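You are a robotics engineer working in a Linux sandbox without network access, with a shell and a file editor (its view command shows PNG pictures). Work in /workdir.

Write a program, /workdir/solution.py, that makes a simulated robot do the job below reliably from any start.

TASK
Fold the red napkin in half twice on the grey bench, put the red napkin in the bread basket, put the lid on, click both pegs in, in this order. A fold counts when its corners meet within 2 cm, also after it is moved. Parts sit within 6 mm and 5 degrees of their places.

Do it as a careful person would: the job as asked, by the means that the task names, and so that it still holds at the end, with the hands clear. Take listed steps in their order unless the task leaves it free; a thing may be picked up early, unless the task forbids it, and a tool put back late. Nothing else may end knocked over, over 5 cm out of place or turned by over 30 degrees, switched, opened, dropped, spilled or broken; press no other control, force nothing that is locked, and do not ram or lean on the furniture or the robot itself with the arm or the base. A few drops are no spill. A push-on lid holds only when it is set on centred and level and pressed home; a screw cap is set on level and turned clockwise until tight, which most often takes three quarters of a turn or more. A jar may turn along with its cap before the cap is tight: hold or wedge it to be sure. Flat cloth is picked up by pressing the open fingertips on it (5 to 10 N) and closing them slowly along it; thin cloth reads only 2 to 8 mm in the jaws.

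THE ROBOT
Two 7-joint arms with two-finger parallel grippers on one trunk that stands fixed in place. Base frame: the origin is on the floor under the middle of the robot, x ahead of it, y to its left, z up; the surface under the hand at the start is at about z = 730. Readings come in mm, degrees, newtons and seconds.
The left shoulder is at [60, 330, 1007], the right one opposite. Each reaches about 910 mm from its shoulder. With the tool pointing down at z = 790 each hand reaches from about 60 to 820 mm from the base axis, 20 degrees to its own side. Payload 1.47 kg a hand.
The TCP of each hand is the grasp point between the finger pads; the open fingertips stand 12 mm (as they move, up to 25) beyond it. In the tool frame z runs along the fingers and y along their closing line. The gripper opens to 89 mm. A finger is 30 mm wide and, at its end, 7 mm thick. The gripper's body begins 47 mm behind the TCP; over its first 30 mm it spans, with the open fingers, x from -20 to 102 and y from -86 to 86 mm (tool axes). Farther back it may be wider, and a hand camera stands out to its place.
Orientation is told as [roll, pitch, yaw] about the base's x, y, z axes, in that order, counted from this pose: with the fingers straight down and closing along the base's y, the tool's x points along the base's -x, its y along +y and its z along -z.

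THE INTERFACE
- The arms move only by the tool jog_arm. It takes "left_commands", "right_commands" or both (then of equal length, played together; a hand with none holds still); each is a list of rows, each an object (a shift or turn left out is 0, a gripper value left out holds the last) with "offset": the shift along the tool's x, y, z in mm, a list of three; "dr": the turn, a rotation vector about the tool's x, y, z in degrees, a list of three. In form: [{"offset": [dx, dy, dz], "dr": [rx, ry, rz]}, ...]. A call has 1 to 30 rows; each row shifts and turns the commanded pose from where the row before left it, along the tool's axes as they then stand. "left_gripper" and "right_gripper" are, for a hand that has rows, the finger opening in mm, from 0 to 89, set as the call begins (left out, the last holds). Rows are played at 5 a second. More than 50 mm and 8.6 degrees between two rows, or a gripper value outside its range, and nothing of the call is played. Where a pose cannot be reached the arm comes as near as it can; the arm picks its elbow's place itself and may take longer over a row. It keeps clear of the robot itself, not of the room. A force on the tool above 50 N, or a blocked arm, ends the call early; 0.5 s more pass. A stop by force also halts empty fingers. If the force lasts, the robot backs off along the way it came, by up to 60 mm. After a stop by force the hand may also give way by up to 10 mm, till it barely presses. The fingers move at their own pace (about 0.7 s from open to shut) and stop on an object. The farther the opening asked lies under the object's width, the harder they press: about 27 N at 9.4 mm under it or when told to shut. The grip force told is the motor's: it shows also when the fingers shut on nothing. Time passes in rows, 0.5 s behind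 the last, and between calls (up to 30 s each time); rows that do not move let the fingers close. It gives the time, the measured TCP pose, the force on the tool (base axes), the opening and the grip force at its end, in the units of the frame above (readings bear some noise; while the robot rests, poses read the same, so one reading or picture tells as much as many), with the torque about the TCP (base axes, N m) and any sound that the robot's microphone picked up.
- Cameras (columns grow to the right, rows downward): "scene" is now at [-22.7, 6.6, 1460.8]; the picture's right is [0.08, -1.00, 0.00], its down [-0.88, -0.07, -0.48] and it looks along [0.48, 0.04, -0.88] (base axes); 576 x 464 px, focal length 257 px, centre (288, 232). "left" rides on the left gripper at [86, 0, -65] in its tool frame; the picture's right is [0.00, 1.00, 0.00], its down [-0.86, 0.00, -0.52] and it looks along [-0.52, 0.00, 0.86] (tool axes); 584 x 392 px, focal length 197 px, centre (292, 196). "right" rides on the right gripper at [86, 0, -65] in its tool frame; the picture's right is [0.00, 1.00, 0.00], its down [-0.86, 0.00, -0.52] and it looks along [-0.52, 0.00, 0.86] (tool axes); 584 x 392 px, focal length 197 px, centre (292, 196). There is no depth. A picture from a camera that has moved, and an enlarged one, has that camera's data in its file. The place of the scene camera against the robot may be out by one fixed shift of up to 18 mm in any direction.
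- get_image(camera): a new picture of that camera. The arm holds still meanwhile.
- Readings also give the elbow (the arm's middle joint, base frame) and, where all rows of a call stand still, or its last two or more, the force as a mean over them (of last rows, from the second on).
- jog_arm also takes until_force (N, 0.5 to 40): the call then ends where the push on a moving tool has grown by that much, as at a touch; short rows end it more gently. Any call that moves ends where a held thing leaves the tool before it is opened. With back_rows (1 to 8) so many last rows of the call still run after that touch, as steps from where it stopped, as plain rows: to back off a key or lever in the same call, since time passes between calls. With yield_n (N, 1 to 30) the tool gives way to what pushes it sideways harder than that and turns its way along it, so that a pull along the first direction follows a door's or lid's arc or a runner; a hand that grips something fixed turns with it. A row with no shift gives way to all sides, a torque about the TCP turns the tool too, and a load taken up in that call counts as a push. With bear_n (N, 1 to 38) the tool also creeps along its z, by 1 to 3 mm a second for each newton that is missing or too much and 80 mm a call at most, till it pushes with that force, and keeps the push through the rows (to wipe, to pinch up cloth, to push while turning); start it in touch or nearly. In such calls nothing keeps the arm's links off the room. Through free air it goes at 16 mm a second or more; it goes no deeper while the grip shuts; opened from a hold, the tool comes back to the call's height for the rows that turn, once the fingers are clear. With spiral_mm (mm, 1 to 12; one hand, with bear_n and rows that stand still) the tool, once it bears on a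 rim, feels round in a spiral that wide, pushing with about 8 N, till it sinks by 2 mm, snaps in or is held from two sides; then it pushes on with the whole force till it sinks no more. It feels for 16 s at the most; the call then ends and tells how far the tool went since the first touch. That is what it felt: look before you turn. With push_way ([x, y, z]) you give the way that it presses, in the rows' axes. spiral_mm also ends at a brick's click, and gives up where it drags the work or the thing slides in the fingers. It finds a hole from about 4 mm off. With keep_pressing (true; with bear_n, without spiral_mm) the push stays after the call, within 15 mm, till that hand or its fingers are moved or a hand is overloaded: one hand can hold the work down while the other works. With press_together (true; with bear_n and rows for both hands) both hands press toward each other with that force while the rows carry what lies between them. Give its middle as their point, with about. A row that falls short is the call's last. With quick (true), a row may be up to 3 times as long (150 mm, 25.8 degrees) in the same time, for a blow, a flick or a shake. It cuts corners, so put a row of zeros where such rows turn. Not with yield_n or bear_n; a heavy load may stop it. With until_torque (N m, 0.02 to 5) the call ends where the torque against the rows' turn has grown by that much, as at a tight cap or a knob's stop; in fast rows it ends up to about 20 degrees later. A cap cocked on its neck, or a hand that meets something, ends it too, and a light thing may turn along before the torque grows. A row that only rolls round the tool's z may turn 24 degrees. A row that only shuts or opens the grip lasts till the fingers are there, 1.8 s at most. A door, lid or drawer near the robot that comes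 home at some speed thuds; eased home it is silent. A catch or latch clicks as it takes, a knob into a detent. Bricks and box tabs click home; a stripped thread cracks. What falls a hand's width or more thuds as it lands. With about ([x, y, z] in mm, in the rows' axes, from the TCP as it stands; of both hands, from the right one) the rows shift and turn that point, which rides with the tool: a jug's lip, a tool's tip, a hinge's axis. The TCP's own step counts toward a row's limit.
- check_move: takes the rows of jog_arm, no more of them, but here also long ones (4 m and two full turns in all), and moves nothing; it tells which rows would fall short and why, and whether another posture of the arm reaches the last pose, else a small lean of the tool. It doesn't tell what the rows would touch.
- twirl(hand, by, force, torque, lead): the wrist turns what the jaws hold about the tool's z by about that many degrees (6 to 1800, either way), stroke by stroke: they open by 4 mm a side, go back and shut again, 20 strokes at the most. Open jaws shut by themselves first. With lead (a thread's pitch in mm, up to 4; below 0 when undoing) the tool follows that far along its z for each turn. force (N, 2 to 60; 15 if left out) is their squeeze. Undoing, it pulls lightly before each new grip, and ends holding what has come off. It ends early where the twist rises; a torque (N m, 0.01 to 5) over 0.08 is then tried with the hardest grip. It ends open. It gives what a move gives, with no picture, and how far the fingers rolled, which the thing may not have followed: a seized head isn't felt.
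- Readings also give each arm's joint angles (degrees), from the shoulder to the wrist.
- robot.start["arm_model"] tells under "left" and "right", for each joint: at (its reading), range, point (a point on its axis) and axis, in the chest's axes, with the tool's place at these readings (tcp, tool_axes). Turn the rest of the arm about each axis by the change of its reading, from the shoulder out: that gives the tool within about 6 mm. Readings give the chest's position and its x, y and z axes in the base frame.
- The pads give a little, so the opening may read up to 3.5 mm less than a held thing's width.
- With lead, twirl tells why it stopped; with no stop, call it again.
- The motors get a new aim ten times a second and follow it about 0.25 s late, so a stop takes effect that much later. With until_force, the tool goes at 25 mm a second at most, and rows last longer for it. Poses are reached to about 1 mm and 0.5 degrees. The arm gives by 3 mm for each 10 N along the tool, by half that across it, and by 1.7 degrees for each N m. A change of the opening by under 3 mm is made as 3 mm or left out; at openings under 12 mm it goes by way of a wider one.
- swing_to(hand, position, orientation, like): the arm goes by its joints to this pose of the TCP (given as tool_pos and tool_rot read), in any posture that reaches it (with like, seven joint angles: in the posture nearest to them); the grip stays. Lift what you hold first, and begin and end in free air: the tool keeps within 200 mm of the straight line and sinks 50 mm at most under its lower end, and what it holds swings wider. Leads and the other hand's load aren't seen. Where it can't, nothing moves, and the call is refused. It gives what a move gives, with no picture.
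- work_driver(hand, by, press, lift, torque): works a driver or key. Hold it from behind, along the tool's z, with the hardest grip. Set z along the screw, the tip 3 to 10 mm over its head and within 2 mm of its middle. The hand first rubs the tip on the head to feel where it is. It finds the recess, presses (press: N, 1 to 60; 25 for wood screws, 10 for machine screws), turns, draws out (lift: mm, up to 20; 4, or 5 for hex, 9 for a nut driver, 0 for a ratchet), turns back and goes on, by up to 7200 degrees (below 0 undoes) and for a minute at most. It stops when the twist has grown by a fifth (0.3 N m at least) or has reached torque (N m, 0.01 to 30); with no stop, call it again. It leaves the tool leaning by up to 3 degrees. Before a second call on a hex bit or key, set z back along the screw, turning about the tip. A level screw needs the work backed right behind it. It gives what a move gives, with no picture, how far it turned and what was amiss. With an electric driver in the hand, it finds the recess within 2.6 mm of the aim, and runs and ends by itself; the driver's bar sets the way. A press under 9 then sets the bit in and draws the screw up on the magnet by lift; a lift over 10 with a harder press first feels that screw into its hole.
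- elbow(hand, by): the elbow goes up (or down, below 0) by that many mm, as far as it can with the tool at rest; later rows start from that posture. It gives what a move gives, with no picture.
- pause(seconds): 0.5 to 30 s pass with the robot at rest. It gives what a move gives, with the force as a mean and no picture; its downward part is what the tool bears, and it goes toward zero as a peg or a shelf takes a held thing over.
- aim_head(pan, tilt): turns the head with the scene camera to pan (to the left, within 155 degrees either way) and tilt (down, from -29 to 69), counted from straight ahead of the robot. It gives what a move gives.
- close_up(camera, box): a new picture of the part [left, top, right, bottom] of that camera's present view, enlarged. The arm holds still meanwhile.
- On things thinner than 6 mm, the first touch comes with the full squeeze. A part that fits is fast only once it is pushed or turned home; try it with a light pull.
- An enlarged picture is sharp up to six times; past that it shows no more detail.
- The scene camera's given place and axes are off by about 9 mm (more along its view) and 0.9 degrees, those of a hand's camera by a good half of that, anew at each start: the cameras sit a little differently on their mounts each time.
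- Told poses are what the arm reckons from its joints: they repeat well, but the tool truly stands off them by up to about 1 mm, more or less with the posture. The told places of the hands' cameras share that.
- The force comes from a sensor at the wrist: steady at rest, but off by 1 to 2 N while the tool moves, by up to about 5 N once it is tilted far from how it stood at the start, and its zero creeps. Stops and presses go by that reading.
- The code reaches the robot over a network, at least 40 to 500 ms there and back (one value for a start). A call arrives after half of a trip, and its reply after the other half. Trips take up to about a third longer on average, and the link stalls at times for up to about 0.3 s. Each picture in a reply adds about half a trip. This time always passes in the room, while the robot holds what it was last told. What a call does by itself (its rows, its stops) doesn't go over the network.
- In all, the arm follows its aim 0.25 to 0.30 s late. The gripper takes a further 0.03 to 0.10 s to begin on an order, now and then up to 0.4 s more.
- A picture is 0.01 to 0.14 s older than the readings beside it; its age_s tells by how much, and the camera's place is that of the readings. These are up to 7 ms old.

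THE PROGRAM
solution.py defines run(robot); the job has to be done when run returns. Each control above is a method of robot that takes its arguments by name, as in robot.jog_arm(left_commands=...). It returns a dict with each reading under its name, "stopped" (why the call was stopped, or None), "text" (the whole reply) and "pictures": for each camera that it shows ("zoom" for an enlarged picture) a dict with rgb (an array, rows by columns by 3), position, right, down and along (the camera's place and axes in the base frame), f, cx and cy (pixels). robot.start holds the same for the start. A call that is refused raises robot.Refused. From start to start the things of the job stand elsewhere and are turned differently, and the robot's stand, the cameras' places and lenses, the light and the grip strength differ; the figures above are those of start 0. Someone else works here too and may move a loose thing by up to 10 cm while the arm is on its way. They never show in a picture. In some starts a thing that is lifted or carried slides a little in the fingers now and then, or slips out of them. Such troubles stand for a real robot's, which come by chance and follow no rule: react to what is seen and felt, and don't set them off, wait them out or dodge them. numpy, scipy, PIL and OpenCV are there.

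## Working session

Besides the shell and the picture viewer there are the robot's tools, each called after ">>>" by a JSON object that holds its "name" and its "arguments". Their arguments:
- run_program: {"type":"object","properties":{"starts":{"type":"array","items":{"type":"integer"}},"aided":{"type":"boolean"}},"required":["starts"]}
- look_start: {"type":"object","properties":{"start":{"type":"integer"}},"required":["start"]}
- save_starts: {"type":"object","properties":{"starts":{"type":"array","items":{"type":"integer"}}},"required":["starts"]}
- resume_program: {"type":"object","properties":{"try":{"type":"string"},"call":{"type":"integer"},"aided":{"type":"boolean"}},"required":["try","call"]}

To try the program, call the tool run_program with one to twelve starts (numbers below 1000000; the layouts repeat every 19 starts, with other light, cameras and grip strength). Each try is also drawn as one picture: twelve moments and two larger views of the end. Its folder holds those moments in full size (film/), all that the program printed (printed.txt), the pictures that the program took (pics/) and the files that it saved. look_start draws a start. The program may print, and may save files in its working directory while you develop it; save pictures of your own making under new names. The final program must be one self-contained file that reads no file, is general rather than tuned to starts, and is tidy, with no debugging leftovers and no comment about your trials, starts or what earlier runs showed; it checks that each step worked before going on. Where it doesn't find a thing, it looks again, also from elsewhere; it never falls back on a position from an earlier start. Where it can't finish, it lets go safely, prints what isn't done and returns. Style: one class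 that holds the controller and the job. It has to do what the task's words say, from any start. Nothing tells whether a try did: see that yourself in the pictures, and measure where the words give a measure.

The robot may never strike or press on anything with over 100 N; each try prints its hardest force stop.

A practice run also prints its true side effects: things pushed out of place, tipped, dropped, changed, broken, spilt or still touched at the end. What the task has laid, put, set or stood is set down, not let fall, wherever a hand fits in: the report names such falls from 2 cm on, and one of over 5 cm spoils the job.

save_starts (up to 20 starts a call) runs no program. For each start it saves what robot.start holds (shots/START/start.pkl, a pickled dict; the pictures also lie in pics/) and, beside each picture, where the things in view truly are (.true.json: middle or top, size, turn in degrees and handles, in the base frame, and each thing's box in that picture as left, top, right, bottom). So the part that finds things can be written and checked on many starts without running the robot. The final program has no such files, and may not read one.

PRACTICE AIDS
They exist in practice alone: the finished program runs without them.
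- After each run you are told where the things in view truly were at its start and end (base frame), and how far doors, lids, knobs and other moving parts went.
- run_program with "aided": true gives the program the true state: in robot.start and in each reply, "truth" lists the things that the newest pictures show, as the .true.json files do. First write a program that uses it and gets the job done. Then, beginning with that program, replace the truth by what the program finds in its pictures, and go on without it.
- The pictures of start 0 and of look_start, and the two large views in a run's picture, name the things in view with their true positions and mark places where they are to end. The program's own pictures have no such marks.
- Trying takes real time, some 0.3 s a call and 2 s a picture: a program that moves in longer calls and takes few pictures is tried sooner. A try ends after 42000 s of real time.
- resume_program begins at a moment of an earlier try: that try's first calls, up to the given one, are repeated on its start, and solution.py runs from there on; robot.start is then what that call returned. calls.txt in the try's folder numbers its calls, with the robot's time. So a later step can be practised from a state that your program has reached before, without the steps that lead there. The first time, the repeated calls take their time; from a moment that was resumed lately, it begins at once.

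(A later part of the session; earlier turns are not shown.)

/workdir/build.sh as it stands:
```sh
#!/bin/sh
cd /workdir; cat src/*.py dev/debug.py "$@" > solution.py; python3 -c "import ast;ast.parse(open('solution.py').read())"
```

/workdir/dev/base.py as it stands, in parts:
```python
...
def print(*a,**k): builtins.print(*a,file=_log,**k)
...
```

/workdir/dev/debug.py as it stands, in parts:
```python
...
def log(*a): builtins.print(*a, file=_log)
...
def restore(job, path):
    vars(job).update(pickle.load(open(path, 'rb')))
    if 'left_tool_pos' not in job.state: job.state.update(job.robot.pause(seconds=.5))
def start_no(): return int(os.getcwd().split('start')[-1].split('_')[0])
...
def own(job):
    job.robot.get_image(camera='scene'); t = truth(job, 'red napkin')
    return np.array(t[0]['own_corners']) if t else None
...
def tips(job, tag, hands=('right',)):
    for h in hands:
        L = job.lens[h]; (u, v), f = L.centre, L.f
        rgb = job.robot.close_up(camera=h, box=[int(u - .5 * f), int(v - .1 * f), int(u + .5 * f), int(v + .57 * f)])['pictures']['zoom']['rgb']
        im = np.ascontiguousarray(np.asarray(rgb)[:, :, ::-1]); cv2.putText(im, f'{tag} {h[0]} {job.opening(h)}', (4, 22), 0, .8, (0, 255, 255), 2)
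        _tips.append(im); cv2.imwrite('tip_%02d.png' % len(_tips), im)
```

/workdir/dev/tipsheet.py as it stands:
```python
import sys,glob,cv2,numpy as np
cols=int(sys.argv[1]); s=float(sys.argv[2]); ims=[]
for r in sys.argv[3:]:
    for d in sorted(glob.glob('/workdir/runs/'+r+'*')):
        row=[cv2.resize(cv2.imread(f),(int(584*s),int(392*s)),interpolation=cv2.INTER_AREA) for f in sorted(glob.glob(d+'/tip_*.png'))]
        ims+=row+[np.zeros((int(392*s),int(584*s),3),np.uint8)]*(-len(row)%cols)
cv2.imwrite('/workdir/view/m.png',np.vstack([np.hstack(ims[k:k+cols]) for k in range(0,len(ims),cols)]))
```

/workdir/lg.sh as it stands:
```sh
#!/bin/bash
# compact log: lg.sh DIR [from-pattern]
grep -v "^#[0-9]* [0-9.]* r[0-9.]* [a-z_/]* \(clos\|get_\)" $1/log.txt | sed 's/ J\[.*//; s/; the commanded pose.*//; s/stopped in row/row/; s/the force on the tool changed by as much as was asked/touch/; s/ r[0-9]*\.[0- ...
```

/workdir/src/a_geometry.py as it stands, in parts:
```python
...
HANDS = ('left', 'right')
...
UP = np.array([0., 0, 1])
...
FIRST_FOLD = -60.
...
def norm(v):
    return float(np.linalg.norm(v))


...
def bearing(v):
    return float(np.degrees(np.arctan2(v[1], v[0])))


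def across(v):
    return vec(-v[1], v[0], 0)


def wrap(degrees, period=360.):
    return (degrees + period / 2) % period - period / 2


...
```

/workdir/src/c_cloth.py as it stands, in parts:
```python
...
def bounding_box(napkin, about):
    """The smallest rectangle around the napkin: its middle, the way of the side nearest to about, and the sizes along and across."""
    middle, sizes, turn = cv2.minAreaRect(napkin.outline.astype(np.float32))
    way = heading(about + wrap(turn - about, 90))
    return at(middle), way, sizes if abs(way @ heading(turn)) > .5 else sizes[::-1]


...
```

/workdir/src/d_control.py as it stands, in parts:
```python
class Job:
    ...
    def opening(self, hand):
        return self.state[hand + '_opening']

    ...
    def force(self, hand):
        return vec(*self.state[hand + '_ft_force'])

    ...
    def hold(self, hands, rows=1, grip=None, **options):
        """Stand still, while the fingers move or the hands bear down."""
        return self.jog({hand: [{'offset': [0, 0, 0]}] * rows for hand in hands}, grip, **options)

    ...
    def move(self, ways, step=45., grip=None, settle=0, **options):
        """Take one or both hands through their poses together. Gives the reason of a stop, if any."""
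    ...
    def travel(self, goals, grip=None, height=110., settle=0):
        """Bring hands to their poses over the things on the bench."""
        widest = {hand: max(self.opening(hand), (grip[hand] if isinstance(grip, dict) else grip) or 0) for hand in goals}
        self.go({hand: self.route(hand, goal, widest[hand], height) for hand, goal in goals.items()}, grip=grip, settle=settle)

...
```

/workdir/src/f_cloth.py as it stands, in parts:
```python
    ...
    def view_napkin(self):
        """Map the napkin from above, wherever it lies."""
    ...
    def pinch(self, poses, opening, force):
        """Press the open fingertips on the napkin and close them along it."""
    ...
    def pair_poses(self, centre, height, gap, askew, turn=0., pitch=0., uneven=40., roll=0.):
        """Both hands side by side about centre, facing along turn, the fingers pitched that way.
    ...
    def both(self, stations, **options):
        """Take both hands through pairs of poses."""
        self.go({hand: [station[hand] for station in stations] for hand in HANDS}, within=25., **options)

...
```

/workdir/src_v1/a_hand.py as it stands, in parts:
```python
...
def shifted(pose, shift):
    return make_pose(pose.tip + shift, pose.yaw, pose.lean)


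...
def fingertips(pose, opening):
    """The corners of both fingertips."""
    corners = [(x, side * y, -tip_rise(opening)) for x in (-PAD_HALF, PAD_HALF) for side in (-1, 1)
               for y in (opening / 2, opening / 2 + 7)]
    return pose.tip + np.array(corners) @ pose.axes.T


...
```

```bash
cd /workdir; ls runs | tail -4; grep -h "RES\|Error" runs/06[89]*/log.txt runs/07*/log.txt | grep -v sides | cut -c1-200
```

```text
067_start21
068_start21
069_start28
070_start30
RES H [[712, 18, 1], [706, 13, 5], [407, -157, 5], [409, -153, 4]] max 351 open 0.52 top 13.0 op 44.5 43.5
RES op [2.7, 2.7]
RES pinched [[690, 21, 1], [673, 1, 3], [438, -139, 4], [436, -138, 3]] max 299 open 0.41 top 45.0 op 2.7 2.7
RES lifted [[638, -15, 1], [619, -34, 1], [503, -113, 1], [501, -111, 1]] max 167 open 0.26 top 134.0 op 2.7 2.7
RES hanging [[718, -59, 1], [756, -88, 31], [722, -88, 26], [718, -74, 27]] max 56 open 0.07 top 197.0 op 2.7 2.7
RES laid [[711, -64, 1], [676, -88, 5], [669, -92, 1], [674, -83, 1]] max 50 open 0.25 top 53.0 op 2.7 2.7
RES Q [[711, -64, 1], [676, -88, 6], [669, -92, 1], [674, -84, 1]] max 50 open 0.28 top 21.0 op 32.6 32.6
RES H [[620, 166, 1], [619, 162, 1], [320, -12, 8], [322, -8, 4]] max 348 open 0.51 top 12.0 op 43.7 43.7
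RES op [4.1, 3.0]
RES pinched [[600, 163, 1], [590, 144, 3], [356, 4, 7], [354, 5, 4]] max 292 open 0.42 top 39.0 op 4.1 3.0
RES lifted [[553, 131, 1], [540, 110, 1], [414, 29, 4], [416, 31, 3]] max 172 open 0.25 top 133.0 op 4.1 3.0
RES hanging [[673, 86, 1], [701, 51, 34], [664, 53, 29], [685, 54, 29]] max 55 open 0.07 top 196.0 op 4.1 3.0
RES laid [[659, 83, 1], [627, 56, 3], [619, 51, 1], [624, 53, 1]] max 51 open 0.25 top 52.0 op 4.1 3.0
    raise RuntimeError('a hand does not get to its place')
RuntimeError: a hand does not get to its place
RES H [[737, 17, 1], [725, 11, 22], [435, -161, 1], [441, -156, 1]] max 350 open 0.52 top 22.0 op 44.0 43.2
RES op [3.2, 10.5]
RES pinched [[712, 18, 1], [694, 3, 22], [466, -143, 1], [463, -141, 1]] max 295 open 0.42 top 40.0 op 3.2 10.5
RES lifted [[666, -5, 1], [655, -18, 15], [527, -117, 1], [523, -112, 1]] max 178 open 0.27 top 128.0 op 3.2 10.5
RES hanging [[756, 3, 1], [795, -74, 32], [749, -81, 19], [713, -39, 1]] max 94 open 0.09 top 193.0 op 3.2 2.4
RES laid [[730, 19, 21], [702, -79, 21], [698, -90, 8], [703, -39, 1]] max 114 open 0.25 top 53.0 op 3.2 2.4
RES Q [[731, 18, 20], [701, -78, 23], [698, -90, 8], [703, -39, 1]] max 113 open 0.27 top 31.0 op 32.1 32.4
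```

```bash
cd /workdir; python3 dev/tipsheet.py 2 .9 068 069 070; ./lg.sh runs/070_start30 240 | sed -n 5,12p
```

```text
#4 223.2 fold/pinch/press/travel left=14 right=14 leftG=80.0 rightG=80.0 l [512.7 50.4 752.1] y-60 l[ 13. -24.] F[0.0, 0.0, 0.3] o79.9/0 r [575.3 -59.2 746.4] y119 l[-1. 1.] F[-0.2, -0.3, 0.0] o80.5/0
#5 225.7 fold_again/fold/pinch/press left=5 right=5 until_force=10 l [512.5 50.4 730.4] y-60 l[ 13. -24.] F[0.0, 0.2, 0.3] o79.9/0 r [575.4 -60.3 722.7] y120 l[-1. 1.] F[0.5, -0.6, 1.6] o80.5/1
#6 227.3 fold/pinch/press/hold left=2 right=2 bear_n=10 l [515.2 49.2 728.7] y-60 l[ 14. -23.] F[-1.7, 2.6, 8.3][0.12, 0.01, 0.0] o81.3/4 r [576.4 -59.4 721.8] y120 l[-1. 1.] F[-0.1, -0.6, 7.2][-0.05, -0.02, -0.01] o80.7/3
#7 230.2 fold_again/fold/pinch/hold left=1 right=1 leftG=0.0 rightG=0.0 bear_n=10 l [518.6 50.1 737.7] y-61 l[ 14. -24.] F[2.0, 0.8, 12.0][0.06, -0.1, 0.01] o5.9/16 r [576.1 -59.2 732. ] y120 l[-1. 1.] F[-1.2, -1.5, 8.6][-0.03, -0.02, 0.0] 
#8 231.6 fold_again/fold/pinch left=1 right=1 l [512.7 50.3 740.9] y-61 l[ 13. -24.] F[0.2, 0.2, 0.2] o3.2/27 r [575. -60.7 738.2] y120 l[-1. 1.] F[-0.4, -0.2, 0.1] o10.5/26
RES op [3.2, 10.5]
RES pinched [[712, 18, 1], [694, 3, 22], [466, -143, 1], [463, -141, 1]] max 295 open 0.42 top 40.0 op 3.2 10.5
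#12 234.0 fold_again/fold left=4 right=4 l [512.2 52.1 830.3] y-61 l[ 13. -24.] F[0.4, 0.4, -0.1] o3.2/27 r [575.9 -60.8 830.4] y119 l[-0. 1.] F[-0.3, 0.1, 0.2] o10.5/26
```

View /workdir/view/m.png

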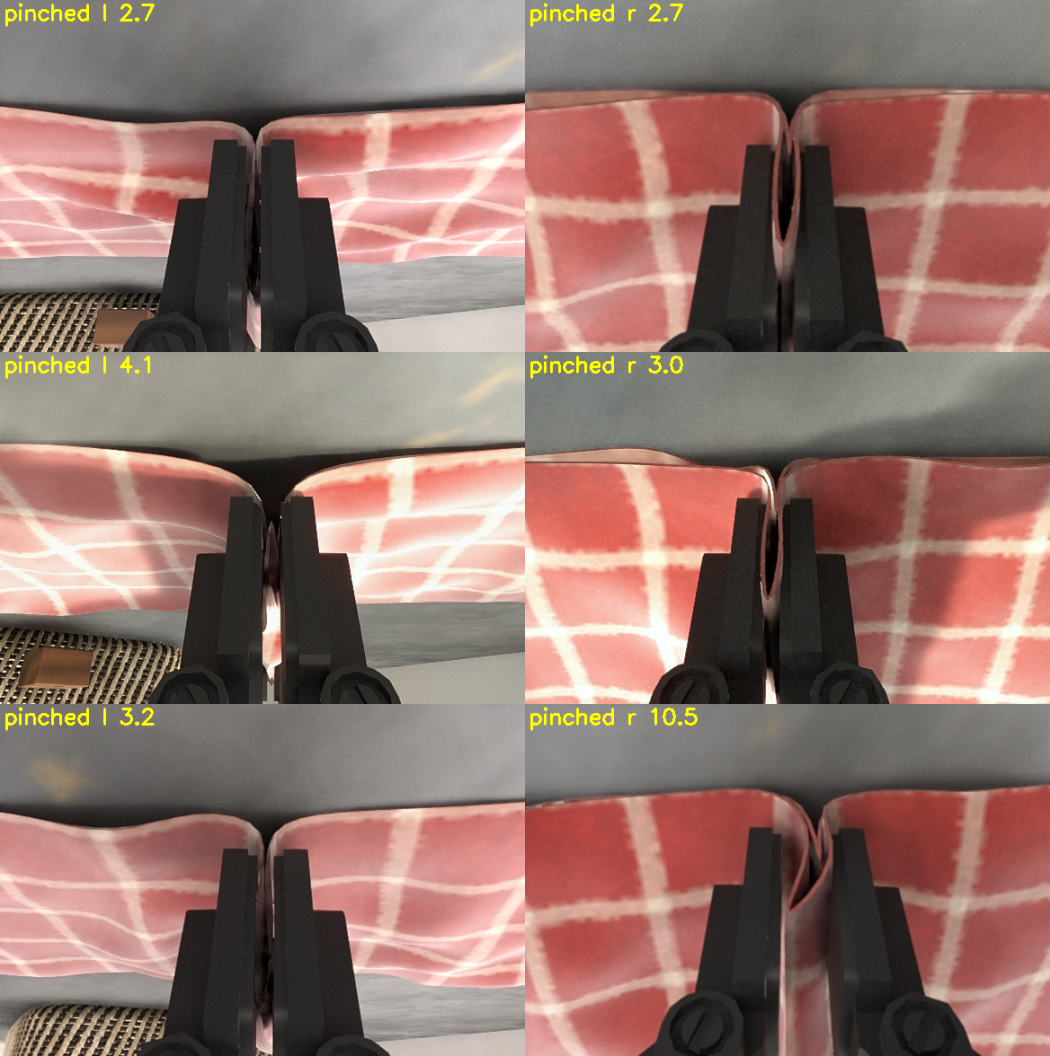

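```bash
cd /workdir; cat > dev/k5.py <<'E'
def test(job, op, F, roll, inset, along=0):
    nap = job.view_napkin(); centre, way, (width, length) = bounding_box(nap, FIRST_FOLD)
    Q0 = own(job)
    c = centre + along * across(way); a, b = c - (width / 2 - 24) * way, c + (width / 2 - inset) * way
    poses = job.pair_poses((a + b) / 2, 0, norm(a - b), dict.fromkeys(HANDS, 0), wrap(bearing(a - b) - 90), uneven=2., roll=roll)
    job.pinch(poses, op, F); tips(job, 'pinched')
    Q = own(job); log('RES', op, F, roll, inset, 'moved', ((Q - Q0) @ across(way)).round(), ((Q - Q0) @ way).round())
    job.both([{h: shifted(p, UP * 175) for h, p in poses.items()}], step=25., settle=3)
    Q = own(job); log('RES hanging z', Q[:, 2] - 730, 'u', ((Q - c) @ way).round(), job.opening('left'), job.opening('right'))
def main(job):
    restore(job, '../058_start%d/state_half.pkl' % start_no())
    test(job, 72, 20, 0, 28)
E
./build.sh dev/k5.py
```

```text
(no output)
```

>>> {"name": "resume_program", "arguments": {"try": "058_start21", "call": 103, "aided": true}}

```text
start 21: the program ran to its end; ended at 236 s after 12 calls; force stops 0; side effects: bread napkin is still touched; picture: runs/071_start21/film.png
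truly, at the start (base frame, mm): red napkin middle [526.0, -34.0, 748.0], its own corners [[641.0, 12.0, 734.0], [553.0, -87.0, 731.0], [552.0, -162.0, 749.0], [427.0, 89.0, 731.0]], 32% lying open; bread basket top [602.0, -346.0, 734.0], turned -153.0 degrees; bread basket middle [602.0, -346.0, 757.0], turned -153.0 degrees; woven basket lid middle [458.0, 342.0, 757.0], turned 16.0 degrees; red lid peg middle [607.0, 93.0, 740.0], turned 148.0 degrees; red lid peg middle [692.0, 43.0, 740.0], turned -157.0 degrees
truly, at the end (base frame, mm): red napkin middle [517.0, 1.0, 840.0], its own corners [[550.0, -34.0, 731.0], [571.0, -59.0, 766.0], [543.0, -80.0, 763.0], [544.0, -79.0, 765.0]], 7% lying open; grey bench top [575.0, -10.0, 730.0], turned -90.0 degrees; bread basket top [602.0, -346.0, 734.0], turned -153.0 degrees; bread basket middle [602.0, -346.0, 757.0], turned -153.0 degrees; woven basket lid middle [457.0, 370.0, 757.0], turned 16.0 degrees; red lid peg middle [717.0, 246.0, 741.0], turned -91.0 degrees; red lid peg middle [707.0, 305.0, 741.0], turned -91.0 degrees
```

>>> {"name": "resume_program", "arguments": {"try": "058_start28", "call": 95, "aided": true}}

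```text
start 28: the program ran to its end; ended at 234 s after 12 calls; force stops 0; side effects: bread napkin is still touched; picture: runs/072_start28/film.png
truly, at the start (base frame, mm): red napkin middle [446.0, 128.0, 751.0], its own corners [[553.0, 190.0, 738.0], [494.0, 74.0, 731.0], [505.0, 88.0, 750.0], [309.0, 195.0, 731.0]], 28% lying open; grey bench top [475.0, 140.0, 730.0], turned -90.0 degrees; bread basket top [379.0, -209.0, 734.0], turned -9.0 degrees; bread basket middle [379.0, -209.0, 757.0], turned -9.0 degrees; woven basket lid middle [397.0, 599.0, 757.0], turned -107.0 degrees; red lid peg middle [365.0, 352.0, 740.0], turned 22.0 degrees; red lid peg middle [260.0, 217.0, 740.0], turned 82.0 degrees
truly, at the end (base frame, mm): red napkin middle [431.0, 144.0, 843.0], its own corners [[467.0, 76.0, 761.0], [479.0, 79.0, 765.0], [453.0, 64.0, 765.0], [457.0, 71.0, 763.0]], 6% lying open; grey bench top [475.0, 140.0, 730.0], turned -90.0 degrees; bread basket top [379.0, -209.0, 734.0], turned -9.0 degrees; bread basket middle [379.0, -209.0, 757.0], turned -9.0 degrees; woven basket lid middle [397.0, 599.0, 757.0], turned -107.0 degrees; red lid peg middle [370.0, 397.0, 741.0], turned 47.0 degrees; red lid peg middle [277.0, 392.0, 741.0], turned -90.0 degrees
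```

>>> {"name": "resume_program", "arguments": {"try": "058_start30", "call": 95, "aided": true}}

```text
start 30: the program ran to its end; ended at 237 s after 12 calls; force stops 0; side effects: bread napkin is still touched; picture: runs/073_start30/film.png
truly, at the start (base frame, mm): red napkin middle [569.0, 9.0, 754.0], its own corners [[657.0, 98.0, 736.0], [614.0, -18.0, 731.0], [642.0, -4.0, 777.0], [515.0, 84.0, 731.0]], 22% lying open; bread basket top [631.0, -361.0, 734.0], turned 3.0 degrees; bread basket middle [631.0, -361.0, 757.0], turned 3.0 degrees; woven basket lid middle [511.0, 324.0, 757.0], turned -88.0 degrees; red lid peg middle [732.0, 328.0, 740.0], turned 2.0 degrees; red lid peg middle [820.0, 224.0, 740.0], turned 75.0 degrees
truly, at the end (base frame, mm): red napkin middle [550.0, -9.0, 842.0], its own corners [[584.0, -82.0, 763.0], [620.0, -55.0, 785.0], [572.0, -85.0, 763.0], [580.0, -78.0, 764.0]], 8% lying open; grey bench top [625.0, -10.0, 730.0], turned -90.0 degrees; bread basket top [631.0, -361.0, 734.0], turned 3.0 degrees; bread basket middle [631.0, -361.0, 757.0], turned 3.0 degrees; woven basket lid middle [510.0, 366.0, 757.0], turned -91.0 degrees; red lid peg middle [732.0, 328.0, 740.0], turned 2.0 degrees; red lid peg middle [820.0, 224.0, 740.0], turned 75.0 degrees
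```

```bash
cd /workdir; grep -h "RES\|Error" runs/07[123]*/log.txt | grep -v sides | cut -c1-200; for d in runs/07[123]*; do ./lg.sh $d 260 | grep "bear_n"; done
```

```text
RES op [9.9, 3.1]
RES 72 20 0 28 moved [-36. -37.  36.  36.] [ 7.  5. -1.  2.]
RES hanging z [ 1. 35. 33. 35.] u [47. 79. 83. 82.] 9.9 3.1
RES op [4.8, 3.7]
RES 72 20 0 28 moved [-35. -35.  36.  35.] [ 1.  1. -0.  1.]
RES hanging z [31. 35. 35. 33.] u [81. 85. 84. 80.] 4.8 3.7
RES op [3.2, 3.5]
RES 72 20 0 28 moved [-51. -45.  35.  32.] [17. 11. -1. -1.]
RES hanging z [33. 55. 33. 34.] u [87. 81. 84. 81.] 3.2 3.5
#6 226.8 test/pinch/press/hold left=2 right=2 bear_n=20 l [489.1 52.2 726.3] y-61 l[ 8. -14.] F[-1.2, 0.4, 14.9][0.34, -0.33, 0.1] o74.1/5 r [547.1 -48.5 727.7] y119 l[-8. 13.] F[-0.9, -4.2, 15.5][-0.4, 0.26, 0.04] o74.1/6
#7 232.4 test/pinch/hold left=1 right=1 leftG=0.0 rightG=0.0 bear_n=20 l [495.8 53.6 735. ] y-61 l[ 9. -14.] F[3.7, 2.7, 20.9][0.06, -0.05, -0.03] o9.2/28 r [546.4 -46.5 735.3] y119 l[-8. 13.] F[-4.8, -1.9, 20.4][-0.32, 0.16, -0.07] o3.1/12
#6 224.5 test/pinch/press/hold left=2 right=2 bear_n=20 l [401.5 201.2 726.1] y-60 l[ 9. -13.] F[-0.1, 0.6, 15.2][0.18, -0.02, 0.01] o74.4/6 r [459. 96.4 727.4] y120 l[-8. 13.] F[-3.5, -3.0, 16.3][-0.5, 0.16, -0.01] o73.6/6
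#7 230.1 test/pinch/hold left=1 right=1 leftG=0.0 rightG=0.0 bear_n=20 l [399.6 202.4 734.8] y-61 l[ 8. -13.] F[-8.6, 4.4, 37.6][0.35, 0.51, -0.01] o4.8/7 r [459.6 98.8 734.6] y119 l[-7. 14.] F[-3.0, 0.1, 18.5][-0.36, -0.06, -0.05] o3.7/28
#6 225.9 test/pinch/press/hold left=2 right=2 bear_n=20 l [516.3 47.2 727.7] y-60 l[ 8. -13.] F[-1.9, 1.6, 13.1][0.11, 0.1, 0.03] o73.7/6 r [575.8 -55.6 727.9] y119 l[-7. 13.] F[-2.9, -3.4, 16.1][-0.48, 0.35, 0.04] o73.2/6
#7 231.5 test/pinch/hold left=1 right=1 leftG=0.0 rightG=0.0 bear_n=20 l [520.9 47.7 735. ] y-60 l[ 9. -13.] F[1.2, 2.1, 18.6][0.15, -0.03, -0.01] o3.5/7 r [575.9 -54.1 734.3] y120 l[-7. 13.] F[-4.6, -2.2, 20.0][-0.24, 0.11, -0.02] o3.5/8
```

```bash
cd /workdir; sed -i "s/tips(job, 'pinched')$/tips(job, 'pinched', HANDS)/" dev/k5.py; python3 dev/tipsheet.py 1 1 071 072 073; python3 - <<'E'
import cv2,numpy as np
m=cv2.imread('/workdir/view/m.png'); m=np.hstack([m[k*392:(k+1)*392] for k in range(3)]); cv2.imwrite('/workdir/view/m.png',m)
E
```

```text
(no output)
```

View /workdir/view/m.png

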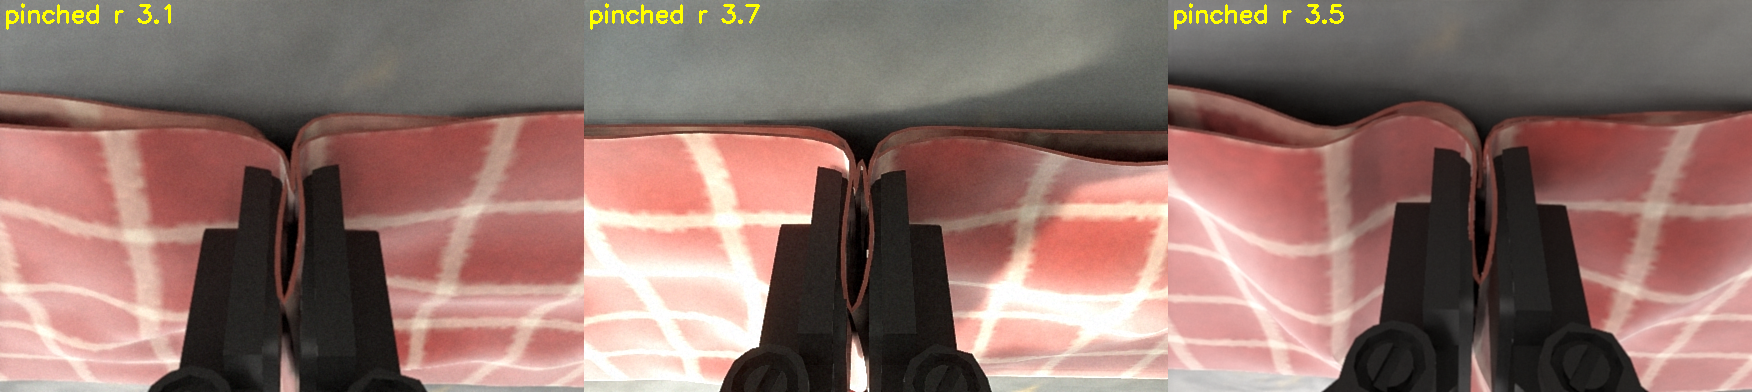

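```bash
cd /workdir; sed -i "s/test(job, 72, 20, 0, 28)/test(job, 33, 20, 0, 28)/" dev/k5.py; ./build.sh dev/k5.py
```

```text
(no output)
```

>>> {"name": "resume_program", "arguments": {"try": "058_start21", "call": 103, "aided": true}}

```text
start 21: the program ran to its end; ended at 236 s after 13 calls; force stops 0; side effects: bread napkin is still touched; picture: runs/074_start21/film.png
truly, at the start (base frame, mm): red napkin middle [526.0, -34.0, 748.0], its own corners [[641.0, 12.0, 734.0], [553.0, -87.0, 731.0], [552.0, -162.0, 749.0], [427.0, 89.0, 731.0]], 32% lying open; bread basket top [602.0, -346.0, 734.0], turned -153.0 degrees; bread basket middle [602.0, -346.0, 757.0], turned -153.0 degrees; woven basket lid middle [458.0, 342.0, 757.0], turned 16.0 degrees; red lid peg middle [607.0, 93.0, 740.0], turned 148.0 degrees; red lid peg middle [692.0, 43.0, 740.0], turned -157.0 degrees
truly, at the end (base frame, mm): red napkin middle [510.0, 14.0, 816.0], its own corners [[572.0, 14.0, 731.0], [569.0, -60.0, 750.0], [543.0, -75.0, 745.0], [490.0, -22.0, 738.0]], 11% lying open; grey bench top [575.0, -10.0, 730.0], turned -90.0 degrees; bread basket top [602.0, -346.0, 734.0], turned -153.0 degrees; bread basket middle [602.0, -346.0, 757.0], turned -153.0 degrees; woven basket lid middle [457.0, 370.0, 757.0], turned 16.0 degrees; red lid peg middle [717.0, 246.0, 741.0], turned -91.0 degrees; red lid peg middle [707.0, 305.0, 741.0], turned -91.0 degrees
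```

>>> {"name": "resume_program", "arguments": {"try": "058_start28", "call": 95, "aided": true}}

```text
start 28: the program ran to its end; ended at 233 s after 13 calls; force stops 0; side effects: bread napkin is still touched; picture: runs/075_start28/film.png
truly, at the start (base frame, mm): red napkin middle [446.0, 128.0, 751.0], its own corners [[553.0, 190.0, 738.0], [494.0, 74.0, 731.0], [505.0, 88.0, 750.0], [309.0, 195.0, 731.0]], 28% lying open; grey bench top [475.0, 140.0, 730.0], turned -90.0 degrees; bread basket top [379.0, -209.0, 734.0], turned -9.0 degrees; bread basket middle [379.0, -209.0, 757.0], turned -9.0 degrees; woven basket lid middle [397.0, 599.0, 757.0], turned -107.0 degrees; red lid peg middle [365.0, 352.0, 740.0], turned 22.0 degrees; red lid peg middle [260.0, 217.0, 740.0], turned 82.0 degrees
truly, at the end (base frame, mm): red napkin middle [431.0, 141.0, 829.0], its own corners [[463.0, 70.0, 744.0], [504.0, 86.0, 761.0], [454.0, 60.0, 753.0], [451.0, 66.0, 746.0]], 9% lying open; grey bench top [475.0, 140.0, 730.0], turned -90.0 degrees; bread basket top [379.0, -209.0, 734.0], turned -9.0 degrees; bread basket middle [379.0, -209.0, 757.0], turned -9.0 degrees; woven basket lid middle [397.0, 599.0, 757.0], turned -107.0 degrees; red lid peg middle [370.0, 397.0, 741.0], turned 47.0 degrees; red lid peg middle [277.0, 392.0, 741.0], turned -90.0 degrees
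```

>>> {"name": "resume_program", "arguments": {"try": "058_start30", "call": 95, "aided": true}}

```text
start 30: the program ran to its end; ended at 237 s after 13 calls; force stops 0; side effects: bread napkin is still touched; picture: runs/076_start30/film.png
truly, at the start (base frame, mm): red napkin middle [569.0, 9.0, 754.0], its own corners [[657.0, 98.0, 736.0], [614.0, -18.0, 731.0], [642.0, -4.0, 777.0], [515.0, 84.0, 731.0]], 22% lying open; bread basket top [631.0, -361.0, 734.0], turned 3.0 degrees; bread basket middle [631.0, -361.0, 757.0], turned 3.0 degrees; woven basket lid middle [511.0, 324.0, 757.0], turned -88.0 degrees; red lid peg middle [732.0, 328.0, 740.0], turned 2.0 degrees; red lid peg middle [820.0, 224.0, 740.0], turned 75.0 degrees
truly, at the end (base frame, mm): red napkin middle [533.0, 16.0, 806.0], its own corners [[607.0, 30.0, 732.0], [605.0, -58.0, 757.0], [575.0, -74.0, 743.0], [488.0, -51.0, 731.0]], 16% lying open; grey bench top [625.0, -10.0, 730.0], turned -90.0 degrees; bread basket top [631.0, -361.0, 734.0], turned 3.0 degrees; bread basket middle [631.0, -361.0, 757.0], turned 3.0 degrees; woven basket lid middle [510.0, 366.0, 757.0], turned -91.0 degrees; red lid peg middle [732.0, 328.0, 740.0], turned 2.0 degrees; red lid peg middle [820.0, 224.0, 740.0], turned 75.0 degrees
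```

```bash
cd /workdir; grep -h "RES\|Error" runs/07[456]*/log.txt | grep -v sides | cut -c1-200; python3 dev/tipsheet.py 2 .8 074 075 076
```

```text
RES op [4.8, 2.4]
RES 33 20 0 28 moved [ -8. -17.  18.  18.] [-4. -2.  2.  3.]
RES hanging z [ 1. 20. 15.  8.] u [16. 79. 80.  7.] 4.8 2.4
RES op [5.2, 2.2]
RES 33 20 0 28 moved [-18. -19.  20.  19.] [6. 5. 5. 5.]
RES hanging z [14. 31. 23. 16.] u [83. 92. 88. 81.] 5.2 2.2
RES op [1.6, 1.9]
RES 33 20 0 28 moved [ -4. -18.  19.   9.] [-10.  -5.   1.   0.]
RES hanging z [ 2. 28. 13.  1.] u [ 0. 75. 75. 12.] 1.6 1.9
```

View /workdir/view/m.png

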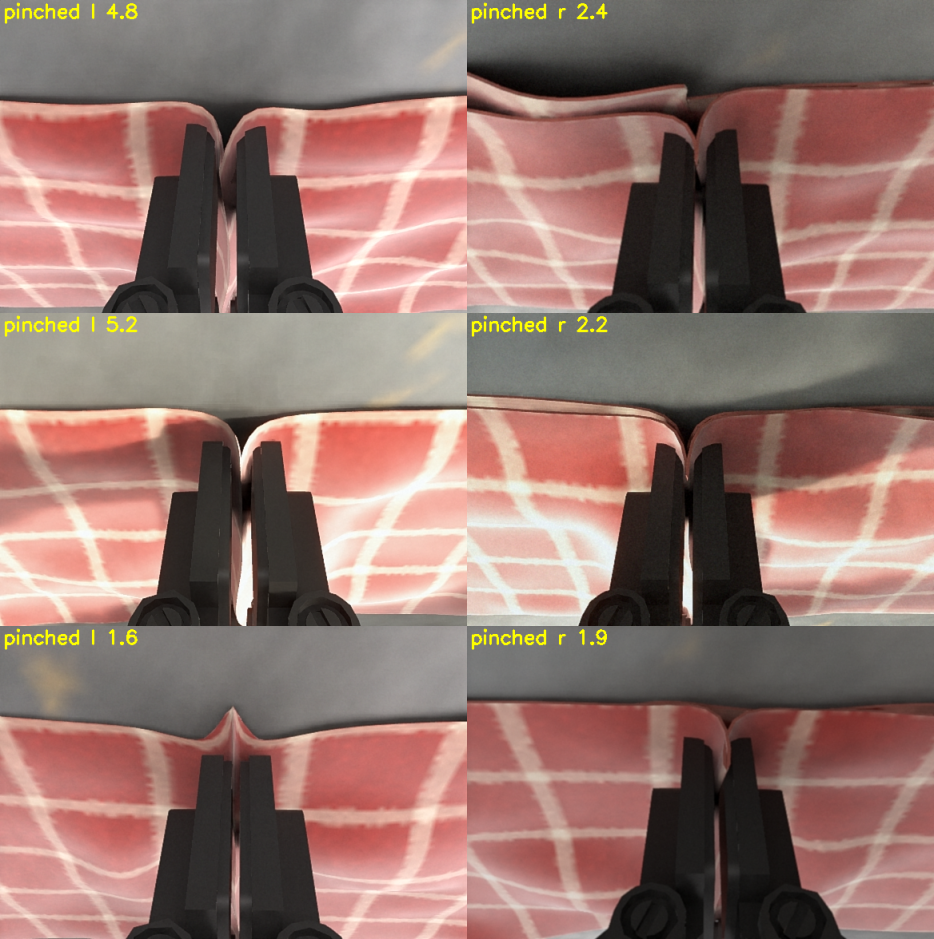

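```bash
cd /workdir; cat > dev/k5.py <<'E'
def test(job, op, F, roll, inset, along=0):
    nap = job.view_napkin(); centre, way, (width, length) = bounding_box(nap, FIRST_FOLD)
    Q0 = own(job)
    c = centre + along * across(way); a, b = c - (width / 2 - 22) * way, c + (width / 2 - inset) * way
    poses = job.pair_poses((a + b) / 2, 0, norm(a - b), dict.fromkeys(HANDS, 0), wrap(bearing(a - b) - 90), uneven=2., roll=roll)
    job.travel({h: shifted(p, UP * 40) for h, p in poses.items()}, grip=op)
    def pinch(h, F):
        pose = poses[h]; low = shifted(pose, UP * (2 + pose.tip[2] - fingertips(pose, op)[:, 2].min()))
        job.move({h: shifted(low, UP * 12)})
        job.move({h: low}, step=6., until_force=F)
        for _ in range(5):
            job.hold([h], 2, bear_n=F)
            if job.force(h)[2] > F / 2: break
        if h == 'right': tips(job, 'press')
        job.hold([h], 1, grip=0, bear_n=F)
    pinch('left', 12); job.move({'left': shifted(poses['left'], UP * 30)}, step=15.); tips(job, 'left', HANDS)
    Q = own(job); log('RES left moved', ((Q - Q0) @ across(way)).round(), ((Q - Q0) @ way).round(), job.opening('left'))
    pinch('right', F); job.move({'right': shifted(poses['right'], UP * 15)}); tips(job, 'pinched')
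    Q = own(job); log('RES', op, F, roll, inset, 'moved', ((Q - Q0) @ across(way)).round(), ((Q - Q0) @ way).round())
    job.both([{h: shifted(p, UP * 175) for h, p in poses.items()}], step=25., settle=3)
    Q = own(job); log('RES hanging z', Q[:, 2] - 730, 'u', ((Q - c) @ way).round(), job.opening('left'), job.opening('right'))
def main(job):
    restore(job, '../058_start%d/state_half.pkl' % start_no())
    test(job, 68, 20, 0, 30)
E
./build.sh dev/k5.py
```

```text
(no output)
```

>>> {"name": "resume_program", "arguments": {"try": "058_start21", "call": 103, "aided": true}}

```text
start 21: the program ran to its end; ended at 243 s after 22 calls; force stops 0; side effects: bread napkin is still touched; picture: runs/077_start21/film.png
truly, at the start (base frame, mm): red napkin middle [526.0, -34.0, 748.0], its own corners [[641.0, 12.0, 734.0], [553.0, -87.0, 731.0], [552.0, -162.0, 749.0], [427.0, 89.0, 731.0]], 32% lying open; bread basket top [602.0, -346.0, 734.0], turned -153.0 degrees; bread basket middle [602.0, -346.0, 757.0], turned -153.0 degrees; woven basket lid middle [458.0, 342.0, 757.0], turned 16.0 degrees; red lid peg middle [607.0, 93.0, 740.0], turned 148.0 degrees; red lid peg middle [692.0, 43.0, 740.0], turned -157.0 degrees
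truly, at the end (base frame, mm): red napkin middle [511.0, 15.0, 824.0], its own corners [[576.0, 32.0, 731.0], [564.0, -63.0, 765.0], [556.0, -72.0, 775.0], [493.0, -18.0, 736.0]], 11% lying open; grey bench top [575.0, -10.0, 730.0], turned -90.0 degrees; bread basket top [602.0, -346.0, 734.0], turned -153.0 degrees; bread basket middle [602.0, -346.0, 757.0], turned -153.0 degrees; woven basket lid middle [457.0, 370.0, 757.0], turned 16.0 degrees; red lid peg middle [717.0, 246.0, 741.0], turned -91.0 degrees; red lid peg middle [707.0, 305.0, 741.0], turned -91.0 degrees
```

>>> {"name": "resume_program", "arguments": {"try": "058_start28", "call": 95, "aided": true}}

```text
start 28: the program ran to its end; ended at 239 s after 22 calls; force stops 0; side effects: bread napkin is still touched; picture: runs/078_start28/film.png
truly, at the start (base frame, mm): red napkin middle [446.0, 128.0, 751.0], its own corners [[553.0, 190.0, 738.0], [494.0, 74.0, 731.0], [505.0, 88.0, 750.0], [309.0, 195.0, 731.0]], 28% lying open; grey bench top [475.0, 140.0, 730.0], turned -90.0 degrees; bread basket top [379.0, -209.0, 734.0], turned -9.0 degrees; bread basket middle [379.0, -209.0, 757.0], turned -9.0 degrees; woven basket lid middle [397.0, 599.0, 757.0], turned -107.0 degrees; red lid peg middle [365.0, 352.0, 740.0], turned 22.0 degrees; red lid peg middle [260.0, 217.0, 740.0], turned 82.0 degrees
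truly, at the end (base frame, mm): red napkin middle [425.0, 146.0, 837.0], its own corners [[453.0, 99.0, 733.0], [478.0, 80.0, 769.0], [450.0, 63.0, 766.0], [447.0, 84.0, 744.0]], 7% lying open; grey bench top [475.0, 140.0, 730.0], turned -90.0 degrees; bread basket top [379.0, -209.0, 734.0], turned -9.0 degrees; bread basket middle [379.0, -209.0, 757.0], turned -9.0 degrees; woven basket lid middle [397.0, 599.0, 757.0], turned -107.0 degrees; red lid peg middle [370.0, 397.0, 741.0], turned 47.0 degrees; red lid peg middle [277.0, 392.0, 741.0], turned -90.0 degrees
```

>>> {"name": "resume_program", "arguments": {"try": "058_start30", "call": 95, "aided": true}}

```text
start 30: the program ran to its end; ended at 244 s after 22 calls; force stops 0; side effects: bread napkin is still touched; picture: runs/079_start30/film.png
truly, at the start (base frame, mm): red napkin middle [569.0, 9.0, 754.0], its own corners [[657.0, 98.0, 736.0], [614.0, -18.0, 731.0], [642.0, -4.0, 777.0], [515.0, 84.0, 731.0]], 22% lying open; bread basket top [631.0, -361.0, 734.0], turned 3.0 degrees; bread basket middle [631.0, -361.0, 757.0], turned 3.0 degrees; woven basket lid middle [511.0, 324.0, 757.0], turned -88.0 degrees; red lid peg middle [732.0, 328.0, 740.0], turned 2.0 degrees; red lid peg middle [820.0, 224.0, 740.0], turned 75.0 degrees
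truly, at the end (base frame, mm): red napkin middle [548.0, -8.0, 840.0], its own corners [[588.0, -71.0, 741.0], [610.0, -67.0, 777.0], [583.0, -89.0, 778.0], [590.0, -79.0, 780.0]], 8% lying open; grey bench top [625.0, -10.0, 730.0], turned -90.0 degrees; bread basket top [631.0, -361.0, 734.0], turned 3.0 degrees; bread basket middle [631.0, -361.0, 757.0], turned 3.0 degrees; woven basket lid middle [510.0, 366.0, 757.0], turned -91.0 degrees; red lid peg middle [732.0, 328.0, 740.0], turned 2.0 degrees; red lid peg middle [820.0, 224.0, 740.0], turned 75.0 degrees
```

```bash
cd /workdir; grep -h "RES\|Error" runs/07[789]*/log.txt | grep -v sides | cut -c1-200; python3 dev/tipsheet.py 4 .75 077 078 079
```

```text
RES left moved [-7. -7. 13. 13.] [-21. -21. -20. -17.] 10.5
RES 68 20 0 30 moved [-23. -41.  52.  46.] [-7.  2.  9.  6.]
RES hanging z [ 1. 35. 45.  6.] u [ 2. 80. 83.  5.] 10.5 2.4
RES left moved [-9. -9.  9.  8.] [-35. -35. -26. -24.] 4.1
RES 68 20 0 30 moved [-30. -54.  45.  34.] [-16.  -8.   6.  -3.]
RES hanging z [ 3. 39. 36. 14.] u [54. 83. 84. 64.] 4.1 8.9
RES left moved [-5. -9. 16. 12.] [-19. -18. -20. -17.] 10.8
RES 68 20 0 30 moved [-27. -48.  56.  52.] [ 1.  3. 10. 11.]
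RES hanging z [11. 48. 48. 50.] u [78. 86. 92. 87.] 10.8 3.5
```

View /workdir/view/m.png

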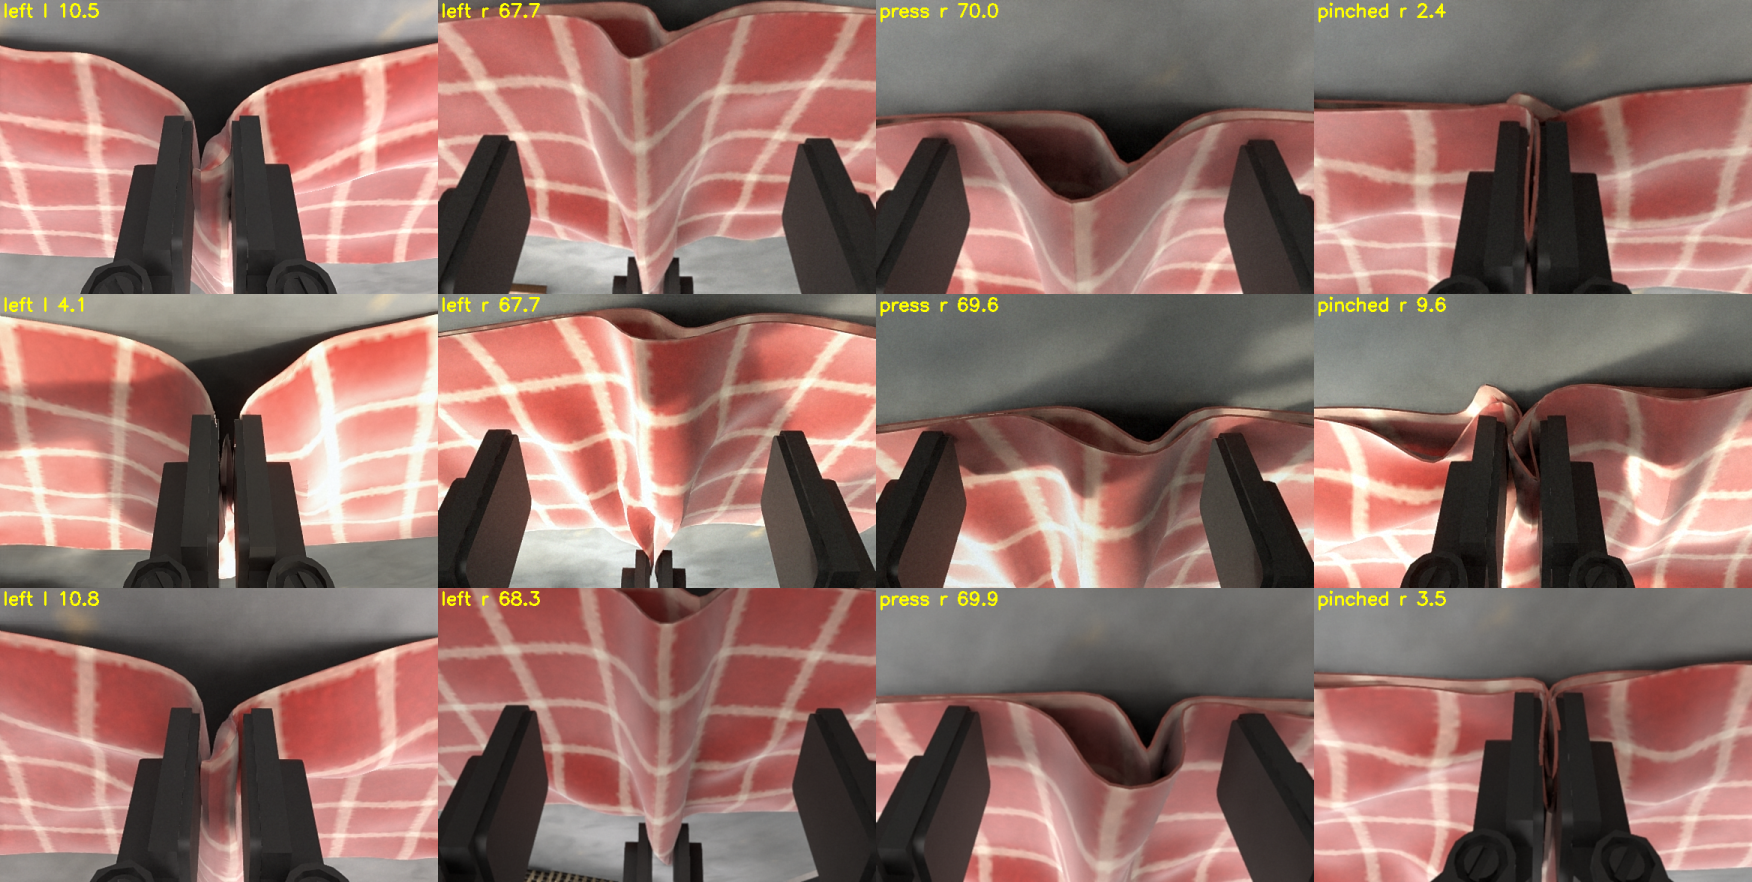

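```bash
cd /workdir; python3 - <<'E'
import re,glob,numpy as np
for r in ['062','064','065','066','068','069','070','071','072','073','074','075','076','077','078','079','063']:
    d=glob.glob(f'runs/{r}_*')[0]; t=open(d+'/log.txt').read()
    out=[]
    for b in re.split(r'\n(?=#)',t):
        if 'bear_n' not in b.split('\n')[0]: continue
        for m in re.finditer(r'\n +([lr]) \[.*?\] y(-?\d+) l\[(.*?)\] F(\[.*?\])(\[.*?\])',b):
            yaw=np.radians(float(m[2])); F=np.array(eval(m[4])); T=np.array(eval(m[5])); c=np.array([-np.sin(yaw),np.cos(yaw),0]); c*=np.sign(c[0]); way=np.array([c[1],-c[0],0])
            # lever along c (far +): T = r x F, r = a c - 18 z
            a=((T@way)*1000-np.cross([0,0,-18],F)@way)/(np.cross(c,[0,0,F[2]])@way)
            out.append(f"{m[1]}{'c' if 'G=0' in b.split(chr(10))[0] else 'p'} {F[2]:.0f}N {a:.0f}")
    print(r,d[-2:],' | '.join(out), re.findall(r'moved (\[.*?\])',t)[-1:])
E
```

```text
062 28 lp 11N -9 | rp 10N -5 | lc 13N -11 | rc 10N 12 []
064 28 lp 16N -9 | rp 8N -6 | lc 9N -0 | rc 10N 13 []
065 21 lp 11N -1 | rp 11N -31 | lc 8N 9 | rc 10N -4 []
066 30 lp 9N -1 | rp 9N -17 | lc 10N -1 | rc 10N 5 []
068 21 lp 10N 3 | rp 9N -25 | lc 13N 5 | rc 9N -2 []
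069 28 lp 12N -5 | rp 11N -18 | lc 11N -11 | rc 10N -2 []
070 30 lp 8N 7 | rp 7N -0 | lc 12N 7 | rc 9N 4 []
071 21 lp 15N 31 | rp 16N -24 | lc 21N -0 | rc 20N -10 ['[-36. -37.  36.  36.]']
072 28 lp 15N 7 | rp 16N -19 | lc 38N -5 | rc 18N -4 ['[-35. -35.  36.  35.]']
073 30 lp 13N -1 | rp 16N -29 | lc 19N 3 | rc 20N -6 ['[-51. -45.  35.  32.]']
074 21 lp 14N 3 | rp 17N -22 | lc 20N 6 | rc 21N -6 ['[ -8. -17.  18.  18.]']
075 28 lp 25N -16 | rp 17N -14 | lc 14N 4 | rc 25N -3 ['[-18. -19.  20.  19.]']
076 30 lp 16N -7 | rp 13N 1 | lc 20N 2 | rc 21N -8 ['[ -4. -18.  19.   9.]']
077 21 lp 10N 11 | lc 13N 1 | rp 16N -26 | rc 22N -7 ['[-23. -41.  52.  46.]']
078 28 lp 14N -7 | lc 25N -1 | rp 16N -16 | rc 22N -1 ['[-30. -54.  45.  34.]']
079 30 lp 12N 1 | lc 12N -8 | rp 13N 2 | rc 20N 1 ['[-27. -48.  56.  52.]']
063 24 lp 7N 8 | rp 9N -11 | lc 8N -4 | rc 8N 4 | lp 9N 1 | rp 9N -26 | lc 9N 12 | rc 10N 0 | rp 7N -44 | rc 8N 1 []
```

```bash
cd /workdir; cat > dev/k5.py <<'E'
def test(job, op, F, inset, drag):
    nap = job.view_napkin(); centre, way, (width, length) = bounding_box(nap, FIRST_FOLD)
    Q0 = own(job)
    c = centre; a, b = c - (width / 2 - 22) * way, c + (width / 2 - inset) * way
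    poses = job.pair_poses((a + b) / 2, 0, norm(a - b), dict.fromkeys(HANDS, 0), wrap(bearing(a - b) - 90), uneven=2.)
    job.travel({h: shifted(p, UP * (25 if h == 'left' else 60)) for h, p in poses.items()}, grip=op)
    def pinch(h, F):
        pose = poses[h]; low = shifted(pose, UP * (2 + pose.tip[2] - fingertips(pose, op)[:, 2].min()))
        job.move({h: low}, step=6., until_force=F)
        for _ in range(5):
            job.hold([h], 2, bear_n=F)
            if job.force(h)[2] > F / 2: break
        job.hold([h], 1, grip=0, bear_n=F)
    pinch('left', F); job.move({'left': shifted(poses['left'], UP * 18)}, step=15.)
    for d in (drag / 2, drag):
        job.move({h: shifted(p, UP * (18 if h == 'left' else 45) - d * way) for h, p in poses.items()}, step=15.); tips(job, 'drag')
        Q = own(job); log('RES drag', d, ((Q - Q0) @ across(way)).round(), ((Q - Q0) @ way).round(), job.opening('left'))
    poses = {h: shifted(p, -drag * way) for h, p in poses.items()}; c = c - drag * way
    pose = poses['right']; low = shifted(pose, UP * (4 + pose.tip[2] - fingertips(pose, 0)[:, 2].min()))
    job.move({'right': low}, step=12., grip=60); tips(job, 'low')
    job.hold(['right'], 1, grip=0); job.move({'right': shifted(poses['right'], UP * 18)}); tips(job, 'pinched')
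    Q = own(job); log('RES moved', ((Q - Q0) @ across(way)).round(), ((Q - Q0) @ way).round())
    job.both([{h: shifted(p, UP * 185) for h, p in poses.items()}], step=25., settle=3)
    Q = own(job); log('RES hanging z', Q[:, 2] - 730, 'u', ((Q - c) @ way).round(), job.opening('left'), job.opening('right'))
def main(job):
    restore(job, '../058_start%d/state_half.pkl' % start_no())
    test(job, 50, 12, 30, 80)
E
./build.sh dev/k5.py
```

```text
(no output)
```

>>> {"name": "resume_program", "arguments": {"try": "058_start21", "call": 103, "aided": true}}

```text
start 21: the program ran to its end; ended at 244 s after 22 calls; force stops 0; side effects: bread napkin is still touched; picture: runs/080_start21/film.png
truly, at the start (base frame, mm): red napkin middle [526.0, -34.0, 748.0], its own corners [[641.0, 12.0, 734.0], [553.0, -87.0, 731.0], [552.0, -162.0, 749.0], [427.0, 89.0, 731.0]], 32% lying open; bread basket top [602.0, -346.0, 734.0], turned -153.0 degrees; bread basket middle [602.0, -346.0, 757.0], turned -153.0 degrees; woven basket lid middle [458.0, 342.0, 757.0], turned 16.0 degrees; red lid peg middle [607.0, 93.0, 740.0], turned 148.0 degrees; red lid peg middle [692.0, 43.0, 740.0], turned -157.0 degrees
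truly, at the end (base frame, mm): red napkin middle [486.0, 60.0, 850.0], its own corners [[537.0, -17.0, 777.0], [545.0, -15.0, 801.0], [521.0, -18.0, 772.0], [522.0, -17.0, 777.0]], 6% lying open; grey bench top [575.0, -10.0, 730.0], turned -90.0 degrees; bread basket top [602.0, -346.0, 734.0], turned -153.0 degrees; bread basket middle [602.0, -346.0, 757.0], turned -153.0 degrees; woven basket lid middle [457.0, 370.0, 757.0], turned 16.0 degrees; red lid peg middle [717.0, 246.0, 741.0], turned -91.0 degrees; red lid peg middle [707.0, 305.0, 741.0], turned -91.0 degrees
```

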